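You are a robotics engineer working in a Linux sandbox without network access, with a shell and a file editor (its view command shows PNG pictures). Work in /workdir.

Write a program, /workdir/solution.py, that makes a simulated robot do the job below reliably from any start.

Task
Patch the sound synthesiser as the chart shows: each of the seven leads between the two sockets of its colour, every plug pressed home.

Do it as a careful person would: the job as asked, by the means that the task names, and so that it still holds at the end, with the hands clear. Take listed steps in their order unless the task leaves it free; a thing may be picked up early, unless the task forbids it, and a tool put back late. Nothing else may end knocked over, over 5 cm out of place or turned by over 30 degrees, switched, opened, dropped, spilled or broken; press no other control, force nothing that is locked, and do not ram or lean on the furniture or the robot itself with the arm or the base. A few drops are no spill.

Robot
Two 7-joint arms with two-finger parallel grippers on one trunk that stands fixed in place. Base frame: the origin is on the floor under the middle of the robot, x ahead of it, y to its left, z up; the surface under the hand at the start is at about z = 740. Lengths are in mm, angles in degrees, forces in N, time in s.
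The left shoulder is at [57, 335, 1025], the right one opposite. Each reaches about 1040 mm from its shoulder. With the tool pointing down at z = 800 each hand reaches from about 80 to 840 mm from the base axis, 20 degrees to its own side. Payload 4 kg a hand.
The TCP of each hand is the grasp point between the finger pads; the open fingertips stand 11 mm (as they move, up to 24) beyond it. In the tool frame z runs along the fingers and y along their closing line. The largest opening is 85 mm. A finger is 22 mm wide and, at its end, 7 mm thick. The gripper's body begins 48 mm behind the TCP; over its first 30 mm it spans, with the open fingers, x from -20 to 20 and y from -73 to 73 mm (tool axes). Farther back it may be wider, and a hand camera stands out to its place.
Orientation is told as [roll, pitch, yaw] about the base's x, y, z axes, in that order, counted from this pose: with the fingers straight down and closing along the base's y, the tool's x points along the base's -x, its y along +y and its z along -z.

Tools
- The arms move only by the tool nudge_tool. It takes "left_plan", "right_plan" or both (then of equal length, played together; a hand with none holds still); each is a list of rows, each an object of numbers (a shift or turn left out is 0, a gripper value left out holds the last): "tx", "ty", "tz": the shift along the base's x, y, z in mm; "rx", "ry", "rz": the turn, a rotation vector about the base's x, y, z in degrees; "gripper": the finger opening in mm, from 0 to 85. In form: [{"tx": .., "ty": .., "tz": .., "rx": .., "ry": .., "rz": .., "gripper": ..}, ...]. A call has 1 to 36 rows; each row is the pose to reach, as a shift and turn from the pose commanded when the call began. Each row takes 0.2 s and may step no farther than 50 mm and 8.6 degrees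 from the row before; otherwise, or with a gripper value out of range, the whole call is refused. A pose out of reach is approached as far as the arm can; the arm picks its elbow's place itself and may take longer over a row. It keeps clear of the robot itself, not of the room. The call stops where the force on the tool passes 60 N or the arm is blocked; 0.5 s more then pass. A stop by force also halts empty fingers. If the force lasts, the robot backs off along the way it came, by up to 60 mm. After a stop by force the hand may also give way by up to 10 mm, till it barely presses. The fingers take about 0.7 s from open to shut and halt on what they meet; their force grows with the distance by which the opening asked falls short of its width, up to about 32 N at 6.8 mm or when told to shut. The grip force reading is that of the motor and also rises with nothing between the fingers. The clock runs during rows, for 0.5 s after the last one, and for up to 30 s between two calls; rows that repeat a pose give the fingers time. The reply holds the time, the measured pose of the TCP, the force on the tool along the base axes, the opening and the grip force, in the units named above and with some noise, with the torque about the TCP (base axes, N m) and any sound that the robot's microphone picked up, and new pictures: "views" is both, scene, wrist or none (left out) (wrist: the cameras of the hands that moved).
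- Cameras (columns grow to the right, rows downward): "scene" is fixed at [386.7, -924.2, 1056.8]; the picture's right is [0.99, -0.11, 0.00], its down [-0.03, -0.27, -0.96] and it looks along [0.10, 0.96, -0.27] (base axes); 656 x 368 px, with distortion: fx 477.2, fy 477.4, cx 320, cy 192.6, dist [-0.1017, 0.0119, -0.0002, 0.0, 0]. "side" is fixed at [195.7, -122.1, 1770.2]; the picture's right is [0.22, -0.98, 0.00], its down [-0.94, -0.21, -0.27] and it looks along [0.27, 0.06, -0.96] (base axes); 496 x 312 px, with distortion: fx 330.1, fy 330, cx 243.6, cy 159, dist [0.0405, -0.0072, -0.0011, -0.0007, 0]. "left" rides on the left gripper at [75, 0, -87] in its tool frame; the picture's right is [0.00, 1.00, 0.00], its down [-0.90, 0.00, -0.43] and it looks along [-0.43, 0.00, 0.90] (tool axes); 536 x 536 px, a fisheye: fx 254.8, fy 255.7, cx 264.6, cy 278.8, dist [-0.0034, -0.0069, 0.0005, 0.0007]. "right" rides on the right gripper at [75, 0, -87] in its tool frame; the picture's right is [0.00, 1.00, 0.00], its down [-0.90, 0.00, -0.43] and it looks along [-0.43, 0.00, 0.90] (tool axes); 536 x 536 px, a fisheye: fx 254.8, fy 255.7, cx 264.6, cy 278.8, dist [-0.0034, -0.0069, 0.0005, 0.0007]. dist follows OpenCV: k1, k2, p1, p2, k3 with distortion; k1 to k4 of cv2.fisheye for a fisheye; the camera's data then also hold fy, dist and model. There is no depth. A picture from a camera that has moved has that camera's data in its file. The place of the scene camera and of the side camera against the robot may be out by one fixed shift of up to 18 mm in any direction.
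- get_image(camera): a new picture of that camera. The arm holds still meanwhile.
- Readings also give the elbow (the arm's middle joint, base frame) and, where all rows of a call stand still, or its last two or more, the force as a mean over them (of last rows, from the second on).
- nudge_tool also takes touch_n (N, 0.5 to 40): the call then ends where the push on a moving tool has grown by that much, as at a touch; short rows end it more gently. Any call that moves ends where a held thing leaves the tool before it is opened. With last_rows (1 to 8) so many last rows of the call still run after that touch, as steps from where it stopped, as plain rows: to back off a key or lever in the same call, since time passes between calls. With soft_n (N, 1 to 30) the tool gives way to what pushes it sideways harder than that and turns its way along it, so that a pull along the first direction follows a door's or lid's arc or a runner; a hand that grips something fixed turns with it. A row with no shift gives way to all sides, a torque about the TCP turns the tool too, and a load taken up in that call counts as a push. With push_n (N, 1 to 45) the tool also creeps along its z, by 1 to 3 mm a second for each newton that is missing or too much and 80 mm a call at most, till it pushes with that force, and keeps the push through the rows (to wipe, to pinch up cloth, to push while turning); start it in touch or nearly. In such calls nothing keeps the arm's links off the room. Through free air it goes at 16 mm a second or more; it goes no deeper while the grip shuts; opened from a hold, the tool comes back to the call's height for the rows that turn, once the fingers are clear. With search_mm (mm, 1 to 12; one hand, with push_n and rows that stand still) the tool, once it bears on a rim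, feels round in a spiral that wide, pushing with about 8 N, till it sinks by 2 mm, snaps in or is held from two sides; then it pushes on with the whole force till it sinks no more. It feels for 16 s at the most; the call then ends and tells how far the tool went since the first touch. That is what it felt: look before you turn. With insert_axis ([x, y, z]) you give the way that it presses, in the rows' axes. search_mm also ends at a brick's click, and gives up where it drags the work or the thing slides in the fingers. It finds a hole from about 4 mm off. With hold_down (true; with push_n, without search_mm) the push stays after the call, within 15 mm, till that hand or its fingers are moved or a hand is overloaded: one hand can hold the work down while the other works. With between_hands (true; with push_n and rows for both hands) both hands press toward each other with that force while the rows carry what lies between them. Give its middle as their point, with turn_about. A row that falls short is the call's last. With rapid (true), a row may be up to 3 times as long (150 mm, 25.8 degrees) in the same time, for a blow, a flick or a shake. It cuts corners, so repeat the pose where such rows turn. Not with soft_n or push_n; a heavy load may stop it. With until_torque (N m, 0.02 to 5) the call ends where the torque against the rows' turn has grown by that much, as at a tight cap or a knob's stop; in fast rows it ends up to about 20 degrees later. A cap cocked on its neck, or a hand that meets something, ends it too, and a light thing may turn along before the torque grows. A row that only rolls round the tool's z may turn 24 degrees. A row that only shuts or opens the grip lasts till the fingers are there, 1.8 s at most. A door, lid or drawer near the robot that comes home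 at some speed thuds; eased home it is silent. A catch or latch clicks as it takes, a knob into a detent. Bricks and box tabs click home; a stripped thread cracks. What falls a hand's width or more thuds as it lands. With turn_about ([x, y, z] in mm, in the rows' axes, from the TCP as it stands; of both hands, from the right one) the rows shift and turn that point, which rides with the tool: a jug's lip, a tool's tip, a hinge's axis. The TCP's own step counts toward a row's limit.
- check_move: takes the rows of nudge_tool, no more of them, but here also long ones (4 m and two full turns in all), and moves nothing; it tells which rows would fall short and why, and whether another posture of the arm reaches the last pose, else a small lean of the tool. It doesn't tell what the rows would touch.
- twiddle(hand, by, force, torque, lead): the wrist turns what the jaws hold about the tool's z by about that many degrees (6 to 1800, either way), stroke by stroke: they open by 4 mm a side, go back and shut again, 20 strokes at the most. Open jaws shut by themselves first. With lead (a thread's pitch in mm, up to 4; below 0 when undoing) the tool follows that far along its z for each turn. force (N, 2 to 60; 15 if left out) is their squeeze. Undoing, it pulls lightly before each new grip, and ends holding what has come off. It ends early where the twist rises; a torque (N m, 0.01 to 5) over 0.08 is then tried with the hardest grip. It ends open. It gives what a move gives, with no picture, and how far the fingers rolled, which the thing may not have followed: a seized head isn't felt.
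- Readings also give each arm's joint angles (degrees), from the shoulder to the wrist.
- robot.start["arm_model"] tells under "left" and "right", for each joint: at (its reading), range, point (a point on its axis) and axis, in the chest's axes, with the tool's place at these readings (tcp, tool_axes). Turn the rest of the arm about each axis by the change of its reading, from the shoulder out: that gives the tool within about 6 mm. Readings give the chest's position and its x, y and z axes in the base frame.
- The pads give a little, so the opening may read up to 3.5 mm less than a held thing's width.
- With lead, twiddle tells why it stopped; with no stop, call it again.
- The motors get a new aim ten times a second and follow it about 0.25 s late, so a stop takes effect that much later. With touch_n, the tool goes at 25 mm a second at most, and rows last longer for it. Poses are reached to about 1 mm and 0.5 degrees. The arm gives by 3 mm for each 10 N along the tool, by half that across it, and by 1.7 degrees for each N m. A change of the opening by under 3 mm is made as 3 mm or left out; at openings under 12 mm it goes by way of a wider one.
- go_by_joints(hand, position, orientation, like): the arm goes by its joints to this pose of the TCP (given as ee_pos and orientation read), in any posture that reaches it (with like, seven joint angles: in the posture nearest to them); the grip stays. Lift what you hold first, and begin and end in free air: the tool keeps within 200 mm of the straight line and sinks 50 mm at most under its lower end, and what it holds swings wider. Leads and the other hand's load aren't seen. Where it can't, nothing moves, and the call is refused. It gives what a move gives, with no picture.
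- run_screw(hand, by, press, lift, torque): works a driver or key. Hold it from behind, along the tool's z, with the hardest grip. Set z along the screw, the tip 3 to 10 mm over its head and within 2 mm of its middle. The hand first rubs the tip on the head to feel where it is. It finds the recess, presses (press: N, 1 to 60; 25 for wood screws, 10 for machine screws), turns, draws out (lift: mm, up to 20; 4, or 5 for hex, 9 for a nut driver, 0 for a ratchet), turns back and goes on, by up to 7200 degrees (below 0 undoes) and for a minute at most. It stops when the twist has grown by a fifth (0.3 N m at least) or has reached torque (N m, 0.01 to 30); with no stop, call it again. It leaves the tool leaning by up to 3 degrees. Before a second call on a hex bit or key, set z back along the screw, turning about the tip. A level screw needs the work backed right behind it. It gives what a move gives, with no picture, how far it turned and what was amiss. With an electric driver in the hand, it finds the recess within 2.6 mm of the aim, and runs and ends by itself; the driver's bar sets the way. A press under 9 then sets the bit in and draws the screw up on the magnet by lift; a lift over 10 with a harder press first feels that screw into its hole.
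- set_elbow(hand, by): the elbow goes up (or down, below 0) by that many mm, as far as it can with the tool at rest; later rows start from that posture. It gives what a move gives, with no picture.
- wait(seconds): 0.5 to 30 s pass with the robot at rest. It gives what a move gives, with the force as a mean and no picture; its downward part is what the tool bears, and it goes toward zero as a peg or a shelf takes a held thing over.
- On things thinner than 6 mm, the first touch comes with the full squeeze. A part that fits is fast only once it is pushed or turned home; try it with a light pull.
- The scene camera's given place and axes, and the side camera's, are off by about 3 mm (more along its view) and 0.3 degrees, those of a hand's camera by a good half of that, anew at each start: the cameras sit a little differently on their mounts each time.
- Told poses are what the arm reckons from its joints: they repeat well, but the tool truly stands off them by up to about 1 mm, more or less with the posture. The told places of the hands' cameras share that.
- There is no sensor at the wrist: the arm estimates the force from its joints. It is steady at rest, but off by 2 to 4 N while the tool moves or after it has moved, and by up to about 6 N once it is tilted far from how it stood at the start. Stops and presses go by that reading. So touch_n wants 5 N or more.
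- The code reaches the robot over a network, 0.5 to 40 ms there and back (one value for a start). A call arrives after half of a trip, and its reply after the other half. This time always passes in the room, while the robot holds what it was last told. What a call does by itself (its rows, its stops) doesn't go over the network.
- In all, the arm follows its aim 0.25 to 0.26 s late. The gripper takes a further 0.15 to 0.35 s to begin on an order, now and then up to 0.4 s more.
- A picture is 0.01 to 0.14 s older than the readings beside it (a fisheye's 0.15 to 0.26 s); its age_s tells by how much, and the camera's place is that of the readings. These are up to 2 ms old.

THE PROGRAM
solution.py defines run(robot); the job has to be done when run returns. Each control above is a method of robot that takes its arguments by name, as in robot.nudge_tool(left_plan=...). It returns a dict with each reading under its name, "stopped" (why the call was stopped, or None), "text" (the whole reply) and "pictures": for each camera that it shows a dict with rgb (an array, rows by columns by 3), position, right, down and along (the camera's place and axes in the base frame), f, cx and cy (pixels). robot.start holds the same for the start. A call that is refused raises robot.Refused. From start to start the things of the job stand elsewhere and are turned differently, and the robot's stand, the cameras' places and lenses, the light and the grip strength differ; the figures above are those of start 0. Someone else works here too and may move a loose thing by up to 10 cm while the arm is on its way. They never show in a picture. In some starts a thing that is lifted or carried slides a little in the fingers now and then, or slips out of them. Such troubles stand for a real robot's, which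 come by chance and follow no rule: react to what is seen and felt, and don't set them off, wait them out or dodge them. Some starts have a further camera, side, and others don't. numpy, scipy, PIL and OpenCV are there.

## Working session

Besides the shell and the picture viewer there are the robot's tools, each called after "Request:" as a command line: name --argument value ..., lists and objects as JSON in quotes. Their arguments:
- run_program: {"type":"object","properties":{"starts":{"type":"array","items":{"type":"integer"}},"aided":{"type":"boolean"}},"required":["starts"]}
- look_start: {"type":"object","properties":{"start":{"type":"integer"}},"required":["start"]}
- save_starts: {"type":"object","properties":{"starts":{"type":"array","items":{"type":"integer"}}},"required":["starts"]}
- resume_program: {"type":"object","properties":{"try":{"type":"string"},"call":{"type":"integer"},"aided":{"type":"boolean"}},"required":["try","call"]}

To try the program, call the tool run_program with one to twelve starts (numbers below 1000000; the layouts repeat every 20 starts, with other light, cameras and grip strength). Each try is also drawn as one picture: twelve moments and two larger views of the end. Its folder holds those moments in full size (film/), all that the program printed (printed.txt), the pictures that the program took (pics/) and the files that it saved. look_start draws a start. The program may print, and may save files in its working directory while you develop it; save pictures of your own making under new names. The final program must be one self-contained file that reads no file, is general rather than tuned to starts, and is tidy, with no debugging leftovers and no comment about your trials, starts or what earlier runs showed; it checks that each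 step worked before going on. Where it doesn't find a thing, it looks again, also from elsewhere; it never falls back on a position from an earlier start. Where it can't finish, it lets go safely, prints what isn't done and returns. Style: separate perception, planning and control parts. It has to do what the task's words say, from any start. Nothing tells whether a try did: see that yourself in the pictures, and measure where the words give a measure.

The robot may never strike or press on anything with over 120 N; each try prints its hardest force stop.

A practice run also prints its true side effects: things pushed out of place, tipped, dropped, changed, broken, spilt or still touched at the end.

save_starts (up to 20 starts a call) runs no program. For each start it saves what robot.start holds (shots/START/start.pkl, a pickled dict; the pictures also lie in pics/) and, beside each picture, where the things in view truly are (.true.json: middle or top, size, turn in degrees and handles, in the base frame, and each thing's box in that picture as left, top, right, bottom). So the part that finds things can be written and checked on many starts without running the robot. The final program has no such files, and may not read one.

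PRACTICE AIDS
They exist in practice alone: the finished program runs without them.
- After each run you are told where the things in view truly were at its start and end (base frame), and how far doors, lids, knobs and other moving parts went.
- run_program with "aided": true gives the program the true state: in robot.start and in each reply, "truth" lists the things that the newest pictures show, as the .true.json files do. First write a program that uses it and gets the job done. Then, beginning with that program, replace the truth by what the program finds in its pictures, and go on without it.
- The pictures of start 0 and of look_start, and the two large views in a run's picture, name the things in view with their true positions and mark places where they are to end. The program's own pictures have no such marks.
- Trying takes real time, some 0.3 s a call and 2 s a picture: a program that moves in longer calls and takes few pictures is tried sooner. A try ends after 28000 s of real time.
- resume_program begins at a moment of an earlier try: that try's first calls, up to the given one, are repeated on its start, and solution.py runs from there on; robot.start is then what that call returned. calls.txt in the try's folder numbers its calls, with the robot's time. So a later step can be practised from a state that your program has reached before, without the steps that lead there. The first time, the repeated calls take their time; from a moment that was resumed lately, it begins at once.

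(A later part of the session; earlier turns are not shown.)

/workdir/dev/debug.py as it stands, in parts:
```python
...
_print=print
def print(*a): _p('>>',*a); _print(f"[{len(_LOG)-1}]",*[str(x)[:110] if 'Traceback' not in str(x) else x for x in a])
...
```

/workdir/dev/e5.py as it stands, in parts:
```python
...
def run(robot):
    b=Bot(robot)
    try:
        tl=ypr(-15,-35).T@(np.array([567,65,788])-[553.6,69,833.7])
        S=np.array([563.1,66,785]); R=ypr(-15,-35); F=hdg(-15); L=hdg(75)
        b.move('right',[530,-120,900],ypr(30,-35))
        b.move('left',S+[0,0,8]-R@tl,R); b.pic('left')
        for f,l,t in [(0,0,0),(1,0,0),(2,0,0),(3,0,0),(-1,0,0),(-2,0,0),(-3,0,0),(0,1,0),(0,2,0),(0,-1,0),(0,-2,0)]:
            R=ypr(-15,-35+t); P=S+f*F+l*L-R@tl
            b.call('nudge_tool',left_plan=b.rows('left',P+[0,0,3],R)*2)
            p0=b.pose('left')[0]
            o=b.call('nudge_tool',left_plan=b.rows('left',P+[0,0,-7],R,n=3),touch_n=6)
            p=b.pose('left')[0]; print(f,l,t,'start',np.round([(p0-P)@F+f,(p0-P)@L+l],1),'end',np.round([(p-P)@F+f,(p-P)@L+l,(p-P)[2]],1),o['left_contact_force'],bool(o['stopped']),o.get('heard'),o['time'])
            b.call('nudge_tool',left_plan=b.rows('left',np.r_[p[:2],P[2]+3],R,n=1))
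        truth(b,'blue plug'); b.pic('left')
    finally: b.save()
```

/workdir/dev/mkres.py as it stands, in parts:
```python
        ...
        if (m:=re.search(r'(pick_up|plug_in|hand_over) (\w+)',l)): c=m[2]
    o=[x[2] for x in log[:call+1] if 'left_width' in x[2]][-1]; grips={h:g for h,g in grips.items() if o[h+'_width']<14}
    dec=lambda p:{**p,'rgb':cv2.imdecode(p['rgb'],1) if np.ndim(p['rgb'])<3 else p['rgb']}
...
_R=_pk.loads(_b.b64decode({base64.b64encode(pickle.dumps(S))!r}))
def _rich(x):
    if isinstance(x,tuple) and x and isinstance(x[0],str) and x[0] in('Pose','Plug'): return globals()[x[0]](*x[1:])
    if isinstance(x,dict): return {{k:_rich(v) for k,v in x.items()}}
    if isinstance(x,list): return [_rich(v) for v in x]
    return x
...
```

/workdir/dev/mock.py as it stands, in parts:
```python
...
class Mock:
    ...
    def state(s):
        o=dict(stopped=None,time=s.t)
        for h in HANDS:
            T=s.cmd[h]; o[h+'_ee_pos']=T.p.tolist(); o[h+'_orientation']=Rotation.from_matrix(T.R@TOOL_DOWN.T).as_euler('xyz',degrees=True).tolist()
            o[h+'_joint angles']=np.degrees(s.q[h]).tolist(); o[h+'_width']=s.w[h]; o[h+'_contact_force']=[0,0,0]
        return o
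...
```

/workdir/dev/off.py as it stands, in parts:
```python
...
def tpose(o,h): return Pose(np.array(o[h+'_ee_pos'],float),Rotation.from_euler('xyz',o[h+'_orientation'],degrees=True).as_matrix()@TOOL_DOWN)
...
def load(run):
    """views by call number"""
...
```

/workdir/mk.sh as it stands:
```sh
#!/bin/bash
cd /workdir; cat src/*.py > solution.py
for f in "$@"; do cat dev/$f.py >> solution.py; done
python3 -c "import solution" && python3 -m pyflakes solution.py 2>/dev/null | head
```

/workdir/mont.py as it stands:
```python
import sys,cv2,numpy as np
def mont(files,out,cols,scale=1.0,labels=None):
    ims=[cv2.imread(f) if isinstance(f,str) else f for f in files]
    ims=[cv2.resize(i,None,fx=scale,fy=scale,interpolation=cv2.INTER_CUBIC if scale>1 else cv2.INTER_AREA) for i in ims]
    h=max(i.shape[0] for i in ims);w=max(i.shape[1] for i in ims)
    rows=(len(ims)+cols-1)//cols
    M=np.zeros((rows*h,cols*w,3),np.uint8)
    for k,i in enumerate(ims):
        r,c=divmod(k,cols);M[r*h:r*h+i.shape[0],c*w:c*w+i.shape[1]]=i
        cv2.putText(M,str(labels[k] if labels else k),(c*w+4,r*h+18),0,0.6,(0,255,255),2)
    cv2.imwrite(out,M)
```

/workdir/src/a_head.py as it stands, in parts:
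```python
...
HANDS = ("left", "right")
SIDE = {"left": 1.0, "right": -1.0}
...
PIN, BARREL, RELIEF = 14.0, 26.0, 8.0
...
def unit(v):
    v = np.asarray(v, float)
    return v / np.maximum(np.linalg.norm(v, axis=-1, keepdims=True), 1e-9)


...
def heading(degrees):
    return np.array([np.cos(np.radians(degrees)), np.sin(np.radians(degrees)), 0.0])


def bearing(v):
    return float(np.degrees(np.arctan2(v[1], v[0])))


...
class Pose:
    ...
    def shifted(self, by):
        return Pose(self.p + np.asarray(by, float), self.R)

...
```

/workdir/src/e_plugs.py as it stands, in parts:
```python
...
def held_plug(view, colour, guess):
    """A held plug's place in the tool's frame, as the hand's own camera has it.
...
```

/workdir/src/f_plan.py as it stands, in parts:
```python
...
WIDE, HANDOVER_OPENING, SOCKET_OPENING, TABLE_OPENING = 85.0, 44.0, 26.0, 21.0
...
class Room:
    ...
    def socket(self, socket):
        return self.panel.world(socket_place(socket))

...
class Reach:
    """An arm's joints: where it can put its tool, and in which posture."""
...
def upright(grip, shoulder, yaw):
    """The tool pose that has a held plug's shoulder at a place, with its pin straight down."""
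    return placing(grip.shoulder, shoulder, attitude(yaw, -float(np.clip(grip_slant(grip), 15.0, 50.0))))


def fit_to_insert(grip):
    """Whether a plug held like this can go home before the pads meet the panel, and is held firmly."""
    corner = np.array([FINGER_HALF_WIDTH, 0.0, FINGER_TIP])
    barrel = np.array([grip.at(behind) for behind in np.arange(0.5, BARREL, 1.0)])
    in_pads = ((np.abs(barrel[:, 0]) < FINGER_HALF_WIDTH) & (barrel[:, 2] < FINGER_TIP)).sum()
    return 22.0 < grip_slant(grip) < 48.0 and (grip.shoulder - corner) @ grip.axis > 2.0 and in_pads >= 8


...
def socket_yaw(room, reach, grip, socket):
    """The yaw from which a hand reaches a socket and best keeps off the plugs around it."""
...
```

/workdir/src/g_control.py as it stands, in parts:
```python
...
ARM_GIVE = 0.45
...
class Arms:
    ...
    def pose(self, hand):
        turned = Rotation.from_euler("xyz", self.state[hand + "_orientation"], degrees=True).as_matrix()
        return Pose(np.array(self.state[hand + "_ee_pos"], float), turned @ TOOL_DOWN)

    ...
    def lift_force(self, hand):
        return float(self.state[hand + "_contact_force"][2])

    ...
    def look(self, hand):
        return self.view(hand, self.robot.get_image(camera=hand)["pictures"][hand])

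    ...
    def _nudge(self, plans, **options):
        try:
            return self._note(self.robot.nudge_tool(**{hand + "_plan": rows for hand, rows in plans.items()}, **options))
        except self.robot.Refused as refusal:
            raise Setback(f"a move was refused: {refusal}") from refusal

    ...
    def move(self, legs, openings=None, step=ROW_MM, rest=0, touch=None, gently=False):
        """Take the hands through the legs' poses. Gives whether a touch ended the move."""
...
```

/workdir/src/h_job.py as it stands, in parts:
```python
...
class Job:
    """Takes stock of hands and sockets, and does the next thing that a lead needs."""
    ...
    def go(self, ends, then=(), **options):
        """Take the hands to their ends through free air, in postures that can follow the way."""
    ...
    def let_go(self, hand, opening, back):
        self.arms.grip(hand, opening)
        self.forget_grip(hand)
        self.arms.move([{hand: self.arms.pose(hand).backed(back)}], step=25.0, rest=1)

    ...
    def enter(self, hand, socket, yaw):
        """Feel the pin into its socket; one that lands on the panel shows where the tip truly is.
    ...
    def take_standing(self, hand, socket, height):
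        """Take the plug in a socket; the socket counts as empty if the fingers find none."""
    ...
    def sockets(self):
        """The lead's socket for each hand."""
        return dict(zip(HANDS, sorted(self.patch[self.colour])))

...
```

View /workdir/v/a.png

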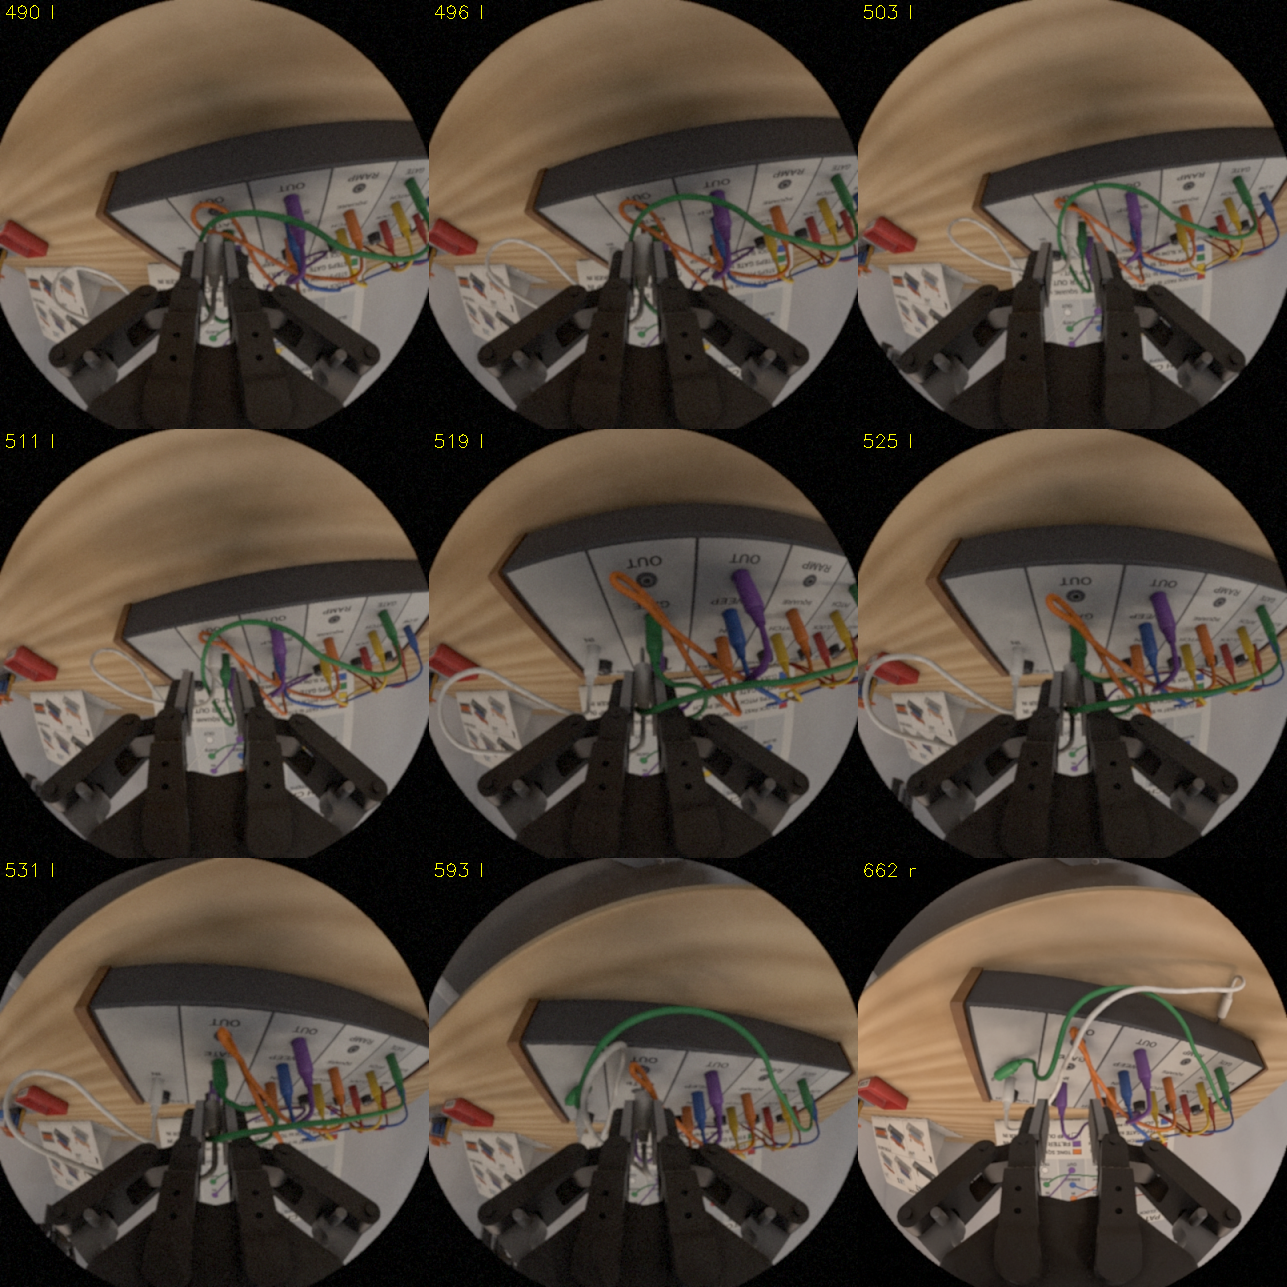

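```bash
cd /workdir && cat > dev/pr.py <<'E'
import pickle,glob,sys,numpy as np,re
np.set_printoptions(precision=1,suppress=True,linewidth=200)
for d in sys.argv[1:]:
    log=pickle.load(open(f'runs/{d}/log.pkl','rb')); last=None; out=[]; fails=[]
    for i,(n,k,o) in enumerate(log):
        if n=='nudge_tool' and k.get('push_n') and not k.get('search_mm'):
            h='left' if 'left_plan' in k else 'right'; dz=o[h+'_ee_pos'][2]-last[h+'_ee_pos'][2]
            p=np.array(o[h+'_ee_pos']); t=[x['centre'] for x in (log[i+4][2].get('truth') or log[i+3][2].get('truth') or []) if 'plug' in x['name']]; t=min(t,key=lambda c:np.linalg.norm(np.array(c)-p),default=[0,0,0]); z=t[2] if np.linalg.norm(np.array(t)-p)<32 else 0
            s=f"{i} {h[0]} {k['push_n']:.0f} dz{dz:.1f} F{np.array(o[h+'_contact_force']).round().astype(int)} F0{np.array(last[h+'_contact_force']).round().astype(int)} z{z:.0f} t{o['time']-last['time']:.1f}"
            g=o[h+'_grasp_force']
            if 'snap' in str(o.get('heard')): out.append((dz,*np.abs(o[h+'_contact_force'])))
            else: fails.append(s)
        if 'left_ee_pos' in o: last=o
    print(d,'grip',g,'ok',len(out),np.mean(out,axis=0)); [print('   ',s) for s in fails]
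E
python3 dev/pr.py 019_start2{1,2,3,4,6,8,9} 019_start30
```

```text
019_start21 grip 43.6 ok 13 [-6.   4.5  2.9 22.5]
    66 l 22 dz-3.1 F[-3  3 22] F0[1 0 2] z800 t2.5
    74 l 24 dz-1.3 F[-3  4 24] F0[1 1 2] z800 t2.6
    314 l 22 dz-2.2 F[ 0  5 21] F0[1 2 9] z0 t2.6
    475 l 22 dz-0.3 F[-3  5 21] F0[0 0 2] z0 t2.5
019_start22 grip 43.5 ok 14 [-6.1  5.5  3.  22.6]
    60 r 22 dz-3.3 F[-6 -7 22] F0[ 1 -1  1] z801 t2.5
    68 r 24 dz-2.2 F[-8 -7 24] F0[ 0 -2 -2] z800 t2.5
    225 r 22 dz-2.7 F[-7 -5 22] F0[ 0 -3  5] z800 t2.5
    365 r 22 dz-2.8 F[-3 -3 22] F0[ 1 -1  7] z0 t2.5
019_start23 grip 29.2 ok 15 [-6.4  4.6  5.8 22.7]
    67 l 22 dz-0.9 F[-6  4 23] F0[-1  2  4] z802 t2.6
    75 l 24 dz-2.4 F[-5  8 24] F0[0 2 0] z801 t2.5
    83 l 30 dz-3.5 F[-7  7 29] F0[-1  1  2] z818 t2.6
    97 l 22 dz-2.2 F[-5  9 21] F0[-2  2  4] z800 t2.5
    223 l 22 dz-1.0 F[-6  5 22] F0[-1  0  0] z802 t2.5
    300 l 22 dz-0.6 F[-5  7 23] F0[-2  2  1] z801 t2.5
    377 l 22 dz-1.2 F[-5  6 22] F0[-2  3  9] z0 t2.5
    385 l 24 dz-3.7 F[-4  9 24] F0[0 3 2] z0 t2.5
    451 l 22 dz-2.8 F[-3  4 21] F0[0 3 7] z799 t2.5
    617 l 22 dz-0.5 F[-7  9 21] F0[-1  2  2] z0 t2.6
    625 l 24 dz-1.1 F[-6 10 23] F0[0 4 2] z0 t2.5
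    633 l 30 dz-3.3 F[-7 14 30] F0[-2  3  1] z0 t2.5
    665 l 24 dz-3.6 F[-7  9 25] F0[-1  3  0] z795 t2.5
019_start24 grip 33.3 ok 14 [-6.5  4.7  3.3 22.1]
    57 r 22 dz-1.7 F[-4 -4 23] F0[ 0 -1  2] z800 t2.5
    254 l 22 dz-2.4 F[-9  6 21] F0[-2  0 -2] z801 t2.6
019_start26 grip 35.4 ok 13 [-6.6  5.2  3.5 22.4]
    116 l 22 dz-2.4 F[-5  5 22] F0[-2  1  9] z799 t2.5
    183 l 22 dz-1.5 F[-5  4 22] F0[-1 -1  3] z801 t2.6
    250 l 22 dz-2.3 F[-6  4 23] F0[ 0 -1  4] z800 t2.5
    459 r 22 dz-0.6 F[-5 -1 22] F0[ 0 -2  0] z0 t2.6
019_start28 grip 28.7 ok 14 [-6.6  4.2  3.1 22.3]
    180 l 22 dz-1.8 F[-4  2 22] F0[-1  1  8] z801 t2.6
    188 l 24 dz-4.5 F[-1  2 23] F0[ 0 -1  0] z800 t2.6
    324 l 22 dz-4.7 F[-2  5 22] F0[0 1 6] z0 t2.5
019_start29 grip 24.8 ok 14 [-6.3  3.8  4.4 22.4]
    122 r 22 dz-1.4 F[-2 -2 22] F0[ 1  0 10] z800 t2.5
    197 r 22 dz-1.0 F[-2 -1 21] F0[-2 -1 12] z801 t2.6
    205 r 24 dz-2.2 F[-3 -2 24] F0[-1  0  4] z801 t2.6
    213 r 30 dz-5.5 F[-3 -1 29] F0[-1  0  4] z819 t2.6
    239 l 22 dz-1.5 F[-2  6 22] F0[-1  2  1] z801 t2.5
    382 l 22 dz-2.5 F[-4  3 21] F0[-2  1  6] z0 t2.5
    390 l 24 dz-1.6 F[-5  7 24] F0[-2  2  1] z0 t2.6
    398 l 30 dz-4.2 F[-6  9 29] F0[-1  2  0] z0 t2.5
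    526 r 22 dz-2.6 F[-1 -1 21] F0[ 2  0 10] z0 t2.5
019_start30 grip 26.1 ok 16 [-6.3  2.9  3.6 22.8]
    132 l 22 dz-1.2 F[-4 -1 21] F0[ 0 -3  5] z801 t2.5
    191 r 22 dz-3.4 F[-5 -2 22] F0[-2 -2  6] z802 t2.5
    199 r 24 dz-2.6 F[-5 -3 24] F0[-2  1  1] z800 t2.6
    217 l 22 dz-2.3 F[-3  5 22] F0[0 0 5] z800 t2.5
    421 l 22 dz-1.1 F[-2  2 21] F0[0 0 5] z802 t2.5
    429 l 24 dz-2.9 F[-5  8 23] F0[-1  3  4] z800 t2.5
    499 l 22 dz-2.1 F[-3  5 22] F0[ 0  1 12] z0 t2.5
    507 l 24 dz-2.9 F[-1  9 24] F0[1 2 5] z0 t2.5
    515 l 30 dz0.2 F[-4  2  6] F0[-4  5  7] z796 t1.4
    733 l 22 dz-7.9 F[ 3  1 20] F0[ 1 -1  2] z799 t2.5
    741 l 24 dz-7.3 F[ 4  1 24] F0[-1 -1  4] z791 t2.5
```

```bash
cd /workdir && cat > dev/pr2.py <<'E'
exec(open('/workdir/dev/off.py').read())
np.set_printoptions(precision=2,suppress=True,linewidth=200)
R=[]
for d in sys.argv[1:]:
    log=pickle.load(open(f'runs/{d}/log.pkl','rb')); st=log[0][2]; last=None; free={}
    reach={h:Reach(h,st['arm_model'][h],np.array(st['chest position'])) for h in HANDS}
    for i,(n,k,o) in enumerate(log):
        if n=='get_image' and last: free[k['camera']]=np.array(last[k['camera']+'_contact_force'])
        if n=='nudge_tool' and k.get('push_n') and not k.get('search_mm') and not o['stopped']:
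            h='left' if 'left_plan' in k else 'right'; p=np.array(o[h+'_ee_pos']); r=unit((reach[h].shoulder-p)*[1,1,0]); t=np.cross(Z,r)*SIDE[h]
            F=np.array(o[h+'_contact_force']); F0=np.array(last[h+'_contact_force']); dp=p-np.array(last[h+'_ee_pos']); M=np.array(o[h+'_moment']); T=tpose(o,h); back=-unit(T.R[:,2]*[1,1,0])
            R.append([('snap' in str(o.get('heard'))),F@r,F@t,F[2],F0@r,F0@t,F0[2],free[h]@r,free[h]@t,free[h][2],dp@r,dp@t,dp[2],np.linalg.norm((reach[h].shoulder-p)[:2]),bearing(back)*SIDE[h]-bearing(r)*SIDE[h],M@T.R[:,1],M@back*SIDE[h]])
        if 'left_ee_pos' in o: last=o
R=np.array(R,float); print('ok Fr Ft Fz | F0 | free | dp | dist yaw M')
for s in(1,0): print((R[:,0]==s).sum(),R[R[:,0]==s].mean(0),'\n   ',R[R[:,0]==s].std(0))
print(np.corrcoef(R.T)[[0,1,2]])
E
python3 dev/pr2.py 019_start2{1,2,3,4,6,8,9} 019_start30
```

```text
ok Fr Ft Fz | F0 | free | dp | dist yaw M
113 [  1.     5.78  -0.6   22.48   0.6    0.07   5.7    0.3    0.32   0.44  -0.     0.06  -6.37 542.05  -2.59  -0.18  -0.11] 
    [ 0.    2.67  1.69  1.97  1.77  1.57  2.82  1.37  1.2   1.64  0.36  0.25  0.75 74.5  75.05  0.35  0.19]
49 [  0.     6.25  -1.25  22.83   1.06  -0.38   3.74   0.56  -0.2    0.96  -0.64  -0.04  -2.51 567.45  21.04  -0.08  -0.09] 
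    [ 0.    3.38  1.54  2.18  1.42  1.13  3.45  1.31  1.06  1.68  0.82  0.44  1.55 70.55 12.53  0.32  0.14]
[[ 1.   -0.07  0.18 -0.08 -0.12  0.14  0.29 -0.09  0.2  -0.14  0.48  0.14 -0.86 -0.16 -0.17 -0.14 -0.05]
 [-0.07  1.   -0.21  0.44  0.59 -0.2  -0.51  0.36  0.06 -0.16  0.02 -0.01  0.14  0.57  0.26 -0.29 -0.19]
 [ 0.18 -0.21  1.   -0.21 -0.1   0.72  0.24 -0.15  0.4  -0.2   0.14  0.19 -0.12 -0.07 -0.26 -0.1  -0.32]]
```

```bash
cd /workdir && python3 dev/mkres.py 019_start23 62 1 && cat > dev/xp.py <<'E'
def _do2(s):
    _S['job']=s; s.__dict__.update(_rich(_R['job'])); s.room.__dict__.update(_rich(_R['room'])); s.arms.__dict__.update(_R['arms'])
    arms,room=s.arms,s.room; hand=list(s.grips)[0]; socket=s.sockets()[hand]
    yaw=socket_yaw(room,s.reaches[hand],s.grips[hand],socket)
    r=unit((s.reaches[hand].shoulder-room.socket(socket))*[1,1,0]); t=np.cross(Z,r)
    for tilt,wig in ((0,0),(10,0),(18,0),(10,.7),(0,0),(26,0),(14,0),(14,.7)):
        hover=upright(s.grips[hand],room.socket(socket)+(PIN+7)*Z,yaw); s.go({hand:hover},rest=1); s.enter(hand,socket,yaw); n=arms.snaps; out=[]
        for f in (11,14,17,20,24,28):
            p0=arms.pose(hand); ax=unit(-Z+np.tan(np.radians(tilt))*r)
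            rows=[dict(zip(('tx','ty'),map(float,(wig*heading(60*k)*(k>2)*(k<9))[:2]))) for k in range(10)]
            arms._nudge({hand:rows},push_n=f,insert_axis=ax.tolist()); F=np.array(arms.state[hand+'_contact_force']); d=arms.pose(hand).p-p0.p
            out.append(f"{f}:{F@r:.0f},{F@t:.0f}/{d@r:.1f},{d[2]:.1f}")
            if arms.lift_force(hand)>6: arms._nudge({hand:[dict(zip(('tx','ty','tz'),map(float,-ax*ARM_GIVE*arms.lift_force(hand))))]})
            if arms.snaps>n: out.append('SNAP'); break
        _print(tilt,wig,*out)
        room.seated[socket]=s.colour; s.let_go(hand,SOCKET_OPENING,30.); s.take_standing(hand,socket,0. if arms.snaps>n else 5.); del room.seated[socket]
        arms.move([{hand:arms.pose(hand).shifted(22*Z)}],step=8.)
    raise RuntimeError('done')
Job.do=_do2
E
./mk.sh debug res xp
```

```text
(no output)
```

Request:
resume_program --try "019_start23" --call 62

```text
start 23: the program ran to its end; ended at 210 s after 85 calls; force stops 0; side effects: none; picture: runs/020_start23/film.png
truly, at the start (base frame, mm): red patch lead middle [526.0, 231.0, 742.0]; red plug middle [552.0, 130.0, 746.0], turned 24.0 degrees; red plug middle [589.0, 148.0, 746.0], turned -152.0 degrees; yellow patch lead middle [465.0, -464.0, 742.0]; yellow plug middle [455.0, -360.0, 746.0], turned 174.0 degrees; yellow plug middle [497.0, -365.0, 746.0], turned 174.0 degrees; green patch lead middle [392.0, 230.0, 742.0]; green plug middle [363.0, 130.0, 746.0], turned -5.0 degrees; green plug middle [404.0, 126.0, 746.0], turned -5.0 degrees; blue patch lead middle [559.0, -471.0, 742.0]; blue plug middle [568.0, -367.0, 746.0], turned -17.0 degrees; blue plug middle [608.0, -379.0, 746.0], turned -16.0 degrees; orange patch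 lead middle [318.0, -196.0, 742.0]; orange plug middle [360.0, -101.0, 746.0], turned -36.0 degrees; orange plug middle [394.0, -125.0, 746.0], turned -36.0 degrees; purple patch lead middle [456.0, 262.0, 744.0]
truly, at the end (base frame, mm): red patch lead middle [599.0, -2.0, 810.0]; red plug middle [544.0, 25.0, 795.0], turned -107.0 degrees; red plug middle [552.0, -28.0, 795.0], turned 103.0 degrees; yellow patch lead middle [465.0, -464.0, 742.0]; yellow plug middle [455.0, -360.0, 746.0], turned 174.0 degrees; yellow plug middle [497.0, -365.0, 746.0], turned 174.0 degrees; green patch lead middle [392.0, 230.0, 742.0]; green plug middle [363.0, 130.0, 746.0], turned -5.0 degrees; green plug middle [404.0, 126.0, 746.0], turned -5.0 degrees; blue patch lead middle [559.0, -471.0, 742.0]; blue plug middle [568.0, -367.0, 746.0], turned -17.0 degrees; blue plug middle [608.0, -379.0, 746.0], turned -16.0 degrees; orange patch lead middle [318.0, -196.0, 742.0]; orange plug middle [360.0, -101.0, 746.0], turned -36.0 degrees; orange plug middle [394.0, -125.0, 746.0], turned -36.0 degrees; purple patch lead middle [456.0, 261.0, 742.0]
0 0 11:4,0/0.1,0.0 14:5,0/0.1,0.0 17:6,-0/0.2,-0.1 20:6,-1/0.0,-0.2 24:7,-1/-0.1,-0.2 28:6,-3/-0.2,-0.3
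10 0 11:4,-2/0.0,0.0 14:7,-2/0.3,-0.2 17:8,-3/0.4,-0.5 20:8,-2/0.0,-0.2 24:8,-2/0.1,-0.4 28:5,-3/0.2,-2.3
18 0 11:4,0/0.2,-1.3 14:4,-1/0.3,-1.1 17:3,-2/0.4,-0.6 20:2,-4/0.4,-3.9 SNAP
[84] Stopped: the left fingers shut to 7.2 mm, not on a plug
[85] Not patched: yellow, orange, blue, purple, green, white
```

```bash
cd /workdir; grep -v "cord_near" runs/020_start23/trace.txt | cut -c1-150; grep "" runs/019_start23/trace.txt | sed -n '/^\[62|/,/pick_up/p' | cut -c1-150 | grep -v cord_near
```

```text
[2|91]    held_plug 0.80 [ 9.9 -0.  32.3] 37.5 -> [10.   0.  32.3] 38.0 
[2|91]    aim [ 0.4  0.8 -0.9]
[6|95]    moved_along_sight landed -1.3 [-1.1  0.   2.6] 
[8|96]    held_plug 0.78 [ 8.9  0.  34.9] 38.0 -> [ 8.9  0.  34.8] 38.2 
[8|96]    aim [ 0.6  0.2 -1.1]
[12|100]    moved_along_sight landed 0.2 [ 0.2 -0.  -0.4] 
[14|101]    held_plug 0.78 [ 9.1 -0.  34.4] 38.2 -> [ 8.9 -0.1 34.1] 38.2 
[14|101]    aim [ 1.   0.4 -1. ]
[18|106]    moved_along_sight landed 3.3 [ 2.  -0.  -4.6] 
[20|107]    held_plug 0.72 [10.9 -0.1 29.6] 38.2 -> [11.7  0.3 30.1] 39.2 
[20|107]    aim [ 1.2  0.3 -1.2]
[25|123]   ! None stopped in row 3 (left hand): it sank and bears again, or is held from two sides; the commanded pose is now the measured one
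[25|123]    press 18.0 [0. 0. 0.] True
[25|123]    enter True fwd/left/z [-1.1  2.3 -5.4] F [-1.4, 0.6, 3.5] 
[42|148]    close_on left w 11.0 f 29.9 [10.4 -0.  33. ] 35 at [543.7  24.6 802.6]
[45|151]    held_plug 0.71 [10.4 -0.  33. ] 35.2 -> [ 8.7  0.1 30.5] 35.5 
[45|151]    aim [ 0.3  0.6 -1.4]
[47|154]    enter True fwd/left/z [-0.   0.3 -6.2] F [-2.5, 4.1, 11.4] 
[64|180]    close_on left w 11.0 f 29.6 [10.1 -0.  32.5] 35 at [543.7  24.6 802.6]
[67|182]    held_plug 0.72 [10.1 -0.  32.5] 35.1 -> [10.1  0.2 32.4] 35.4 
[67|182]    aim [ 0.7  0.6 -1.4]
[69|185]    enter True fwd/left/z [-0.1  0.4 -6.9] F [-4.4, 2.8, 8.6] 
[76|198]   ! snap 
[84|207] >> Stopped: the left fingers shut to 7.2 mm, not on a plug
[84|207] put_down red
[85|210] >> Not patched: yellow, orange, blue, purple, green, white
[62|88]    standing_plug red (1, 0) h 1.0
[62|88] plug_in red left (0, 0)
[64|92]    held_plug 0.73 [ 9.9 -0.  32.3] 37.5 -> [ 9.9  0.  32.3] 37.5 err [-0.7 -0.1 -0.5] tilt 2/-113
[64|92]    aim [ 1.1  1.  -1.1]
[66|95]    enter True fwd/left/z [-0.3 -0.3 -5.9] F [-1.2, 2.2, 3.6] err [-0.4  0.4 -0.4] tilt 4/-113
[68|98]    press 22.0 [ 0.4 -0.8 -6.8] False
[71|101]    standing_plug red (0, 0) h 7.5
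[74|105]    close_on left w 11.0 f 29.3 [ 9.3 -0.  33. ] 35 at [543.7  24.6 805.1]
[76|108]    press 24.0 [ 0.7 -0.5 -7. ] False
[79|111]    standing_plug red (0, 0) h 6.5
[82|114]    close_on left w 11.0 f 29.8 [ 8.9 -0.  33. ] 35 at [543.7  24.6 804.1]
[84|118]    press 30.0 [ 1.1 -1.1 -9.2] False
[84|118] pull_out red left (0, 0)
[86|121] >> red lead: a plug doesn't snap home, so it is put in again
[86|121] plug_in red left (0, 0)
[88|122]    held_plug 0.78 [ 8.9 -0.  33. ] 34.7 -> [ 8.   0.2 31.6] 35.2 err [ 0.7  0.2 -0.9] tilt 3/-114
[88|122]    aim [ 1.4  0.5 -2. ]
[91|127]    enter True fwd/left/z [ 0.2  0.2 -6.2] F [-0.3, 2.4, 3.3] err [ 0.4  0.3 -0.6] tilt 3/-114
[91|127] sweep red left (0, 0)
[94|134]    held_plug 0.72 [ 8.   0.2 31.6] 35.2 -> [ 8.2  0.4 31.6] 35.7 err [ 0.1 -0.  -1.3] tilt 3/-114
[94|134]    aim [ 0.7  0.4 -1. ]
[96|138]    enter True fwd/left/z [ 0.6  0.7 -7.6] F [-1.6, 1.5, 3.7] err [ 0.3  0.5 -1. ] tilt 2/-114
[98|141]    press 22.0 [ 0.5  0.3 -9.8] False
[101|143]    standing_plug red (0, 0) h 3.5
[104|147]    close_on left w 11.0 f 29.6 [ 9.3 -0.  32. ] 35 at [543.7  24.6 801.1]
[105|150]   ! snap 
[106|150]    press 24.0 [  0.5   0.3 -13.6] True
[108|153] pick_up yellow
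```

```bash
cd /workdir && python3 - <<'E'
import pickle,numpy as np
log=pickle.load(open('runs/020_start23/log.pkl','rb'))
for i in range(76,85):
    n,k,o=log[i]; print(i,n,{a:(b[-1] if 'plan' in a else b) for a,b in k.items() if a!='left_plan'},k.get('left_plan',[0])[-1] if 0 else '',o.get('left_ee_pos'),o.get('left_contact_force'),o.get('left_width'),(o.get('stopped') or '')[:60])
s=open('dev/xp.py').read()
s=s.replace("((0,0),(10,0),(18,0),(10,.7),(0,0),(26,0),(14,0),(14,.7))","((0,0),(18,0),(0,1.2),(18,1.2),(0,0),(28,0),(12,1.2),(18,0),(0,1.2),(28,1.2))").replace("(11,14,17,20,24,28)","(14,18,22,26)")
a=s.index("        room.seated[socket]=s.colour"); b=s.index("        arms.move([{hand:arms.pose(hand).shifted(22")
s=s[:a]+"        if not fit_to_insert(held_plug(arms.look(hand),s.colour,s.grips[hand])): break\n"+s[b:]
open('dev/xp.py','w').write(s)
E
./mk.sh debug res xp
```

```text
76 nudge_tool {'push_n': 20, 'insert_axis': [-0.25997737186695324, 0.16704271588332784, -0.9510565162951536]}  [534.1, 28.9, 816.0] [0.7, 4.0, 22.0] 11.0 
77 nudge_tool {}  [534.4, 28.8, 816.2] [0.7, 3.6, 5.6] 11.0 
78 nudge_tool {}  [535.5, 29.3, 816.4] [3.2, 2.8, 2.5] 25.5 
79 nudge_tool {}  [517.4, 33.5, 838.3] [1.4, 0.6, 0.9] 25.5 
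80 nudge_tool {}  [520.9, 30.4, 834.0] [-0.1, 1.8, 5.7] 25.5 
81 nudge_tool {'touch_n': 12.0}  [527.7, 28.7, 825.2] [0.4, 1.7, 1.7] 25.5 stopped in row 5 (left hand): the force on the tool changed 
82 nudge_tool {}  [526.3, 29.5, 827.3] [-1.9, 2.0, 6.5] 7.2 
83 nudge_tool {}  [526.8, 29.4, 827.4] [0.2, 0.8, 1.4] 25.8 
84 nudge_tool {}  [487.3, 39.5, 882.6] [-0.4, 2.8, -0.9] 25.8 
```

Request:
resume_program --try "019_start23" --call 62 --aided true

```text
start 23: the program ran to its end; ended at 344 s after 209 calls; force stops 0; side effects: red patch a is still touched; picture: runs/021_start23/film.png
truly, at the start (base frame, mm): red patch lead middle [526.0, 231.0, 742.0]; red plug middle [552.0, 130.0, 746.0], turned 24.0 degrees; red plug middle [589.0, 148.0, 746.0], turned -152.0 degrees; yellow patch lead middle [465.0, -464.0, 742.0]; yellow plug middle [455.0, -360.0, 746.0], turned 174.0 degrees; yellow plug middle [497.0, -365.0, 746.0], turned 174.0 degrees; green patch lead middle [392.0, 230.0, 742.0]; green plug middle [363.0, 130.0, 746.0], turned -5.0 degrees; green plug middle [404.0, 126.0, 746.0], turned -5.0 degrees; blue patch lead middle [559.0, -471.0, 742.0]; blue plug middle [568.0, -367.0, 746.0], turned -17.0 degrees; blue plug middle [608.0, -379.0, 746.0], turned -16.0 degrees; orange patch lead middle [318.0, -196.0, 742.0]; orange plug middle [360.0, -101.0, 746.0], turned -36.0 degrees; orange plug middle [394.0, -125.0, 746.0], turned -36.0 degrees; purple patch lead middle [456.0, 262.0, 744.0]
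truly, at the end (base frame, mm): red patch lead middle [591.0, 9.0, 823.0]; red plug middle [537.0, 28.0, 814.0], turned -119.0 degrees; red plug middle [548.0, -27.0, 795.0], turned 103.0 degrees; yellow patch lead middle [465.0, -464.0, 742.0]; yellow plug middle [455.0, -360.0, 746.0], turned 174.0 degrees; yellow plug middle [497.0, -365.0, 746.0], turned 174.0 degrees; green patch lead middle [392.0, 230.0, 742.0]; green plug middle [363.0, 130.0, 746.0], turned -5.0 degrees; green plug middle [404.0, 126.0, 746.0], turned -5.0 degrees; blue patch lead middle [559.0, -471.0, 742.0]; blue plug middle [568.0, -367.0, 746.0], turned -17.0 degrees; blue plug middle [608.0, -379.0, 746.0], turned -16.0 degrees; orange patch lead middle [318.0, -196.0, 742.0]; orange plug middle [360.0, -101.0, 746.0], turned -36.0 degrees; orange plug middle [394.0, -125.0, 746.0], turned -36.0 degrees; purple patch lead middle [456.0, 261.0, 742.0]
0 0 14:5,-2/0.2,-0.1 18:6,-2/0.1,-0.1 22:8,-2/-0.1,-0.3 26:10,-3/-0.2,-0.6
18 0 14:2,-2/0.7,-0.1 18:0,-1/0.4,-0.5 22:-2,-1/0.4,-0.4 26:-1,-1/0.6,-0.7
0 1.2 14:4,-4/-0.4,-1.3 18:3,-4/-0.7,-1.5 22:4,-4/0.1,-1.0 26:5,-4/-0.3,-5.0 SNAP
18 1.2 14:-1,-4/0.3,-1.4 18:-2,-5/0.4,-0.6 22:-1,-7/0.4,-0.9 26:-5,-5/0.4,-4.2 SNAP
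0 0 14:1,-1/-0.0,-0.6 18:2,-1/-0.1,-1.1 22:2,-3/0.2,-0.6 26:2,-4/-0.8,-5.4 SNAP
28 0 14:-3,-4/0.3,-0.7 18:-4,-5/0.7,-0.4 22:-4,-4/0.8,-0.3 26:-4,-4/0.7,-0.5
12 1.2 14:3,-3/0.4,-1.4 SNAP
18 0 14:2,-3/0.5,-1.9 18:0,-2/0.3,-4.4 SNAP
0 1.2 14:2,-1/-0.6,-2.2 18:3,-1/-0.4,-4.4 SNAP
28 1.2 14:-3,-1/0.6,-0.2 18:-2,-1/0.8,-0.2 22:-5,-1/0.6,-0.3 26:-6,-2/0.8,-0.4
[209] done
```

```bash
cd /workdir; grep "enter\|landed" runs/021_start23/trace.txt | cut -c1-150
```

```text
[6|94]    moved_along_sight landed -5.5 [-2.   0.   4.6] err [-1.2  0.8  0.3] tilt 1/-113
[12|99]    moved_along_sight landed 0.3 [ 0.3 -0.  -0.6] err [ 3.3 -1.  -3. ] tilt 1/-113
[16|104]    moved_along_sight landed 3.8 [ 2.  -0.  -4.6] err [ 2.6 -0.8 -2. ] tilt 1/-113
[23|114]    enter True fwd/left/z [-0.9  0.1 -7.1] F [-0.5, 2.2, 2.2] err [-0.8  1.1  0. ] tilt 4/-113
[37|132]    moved_along_sight landed 0.2 [ 0.2 -0.  -0.5] err [-1.3  0.9 -0.6] tilt 3/-115
[41|136]    moved_along_sight landed 0.2 [ 0.2 -0.  -0.3] err [-1.8  0.6  0.1] tilt 3/-115
[46|141]    moved_along_sight landed -1.7 [-1.5  0.   3.4] err [-1.1  1.3 -0.1] tilt 3/-115
[52|156]    enter True fwd/left/z [ 0.3  1.3 -8.8] F [1.7, 0.0, 0.1] err [ 0.6  0.  -1.5] tilt 2/-115
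[68|176]    moved_along_sight landed -0.9 [-0.9  0.   1.9] err [ 0.2 -0.  -0.7] tilt 6/-118
[72|180]    enter True fwd/left/z [ 0.6  0.3 -7.1] F [2.6, 0.9, -1.0] err [ 3.2 -0.3 -1.5] tilt 4/-117
[87|200]    enter True fwd/left/z [ 1.9  0.1 -7.6] F [1.6, 4.1, 6.3] err [ 3.  -0.8 -2.1] tilt 1/-118
[101|218]    enter True fwd/left/z [ 1.5  0.5 -7.5] F [0.5, 0.6, 9.1] err [ 3.  -0.1 -2. ] tilt 2/-118
[116|238]    enter True fwd/left/z [ 1.5  0.6 -7.8] F [2.7, 3.8, 8.8] err [ 3.1 -0.5 -2.3] tilt 2/-118
[132|258]    moved_along_sight landed 4.5 [ 2.1 -0.  -4.5] err [ 2.1 -0.8 -0.7] tilt 6/-119
[136|262]    moved_along_sight landed -1.4 [-1.3  0.   2.8] err [-2.1  0.6  0.2] tilt 5/-119
[142|267]    moved_along_sight landed 0.3 [ 0.2 -0.  -0.5] err [ 0.8  0.1 -1. ] tilt 4/-119
[149|276]    enter True fwd/left/z [ -0.5  -0.1 -11.7] F [-0.9, 1.2, -3.4] err [ 1.1 -0.1 -0.9] tilt 1/-119
[158|285]    enter True fwd/left/z [-0.2  0.3 -7.4] F [-2.1, 3.5, 9.5] err [ 0.1  0.1 -1. ] tilt 1/-119
[170|299]    enter True fwd/left/z [-0.7  0.2 -7. ] F [-3.4, 3.4, 8.5] err [ 0.2  0.4 -0.3] tilt 2/-119
[180|310]    moved_along_sight landed 1.2 [ 1.  -0.  -2.1] err [ 0.8  0.1 -0.4] tilt 2/-119
[186|316]    moved_along_sight landed -0.8 [-0.6  0.   1.4] err [-1.1  1.1 -0.8] tilt 3/-118
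[192|321]    moved_along_sight landed -0.2 [-0.1  0.   0.3] err [ 0.3 -0.  -1.2] tilt 2/-118
[199|330]    enter True fwd/left/z [-1.2  0.2 -9.4] F [0.7, 1.4, 1.6] err [-0.1  0.4 -0.4] tilt 2/-118
```

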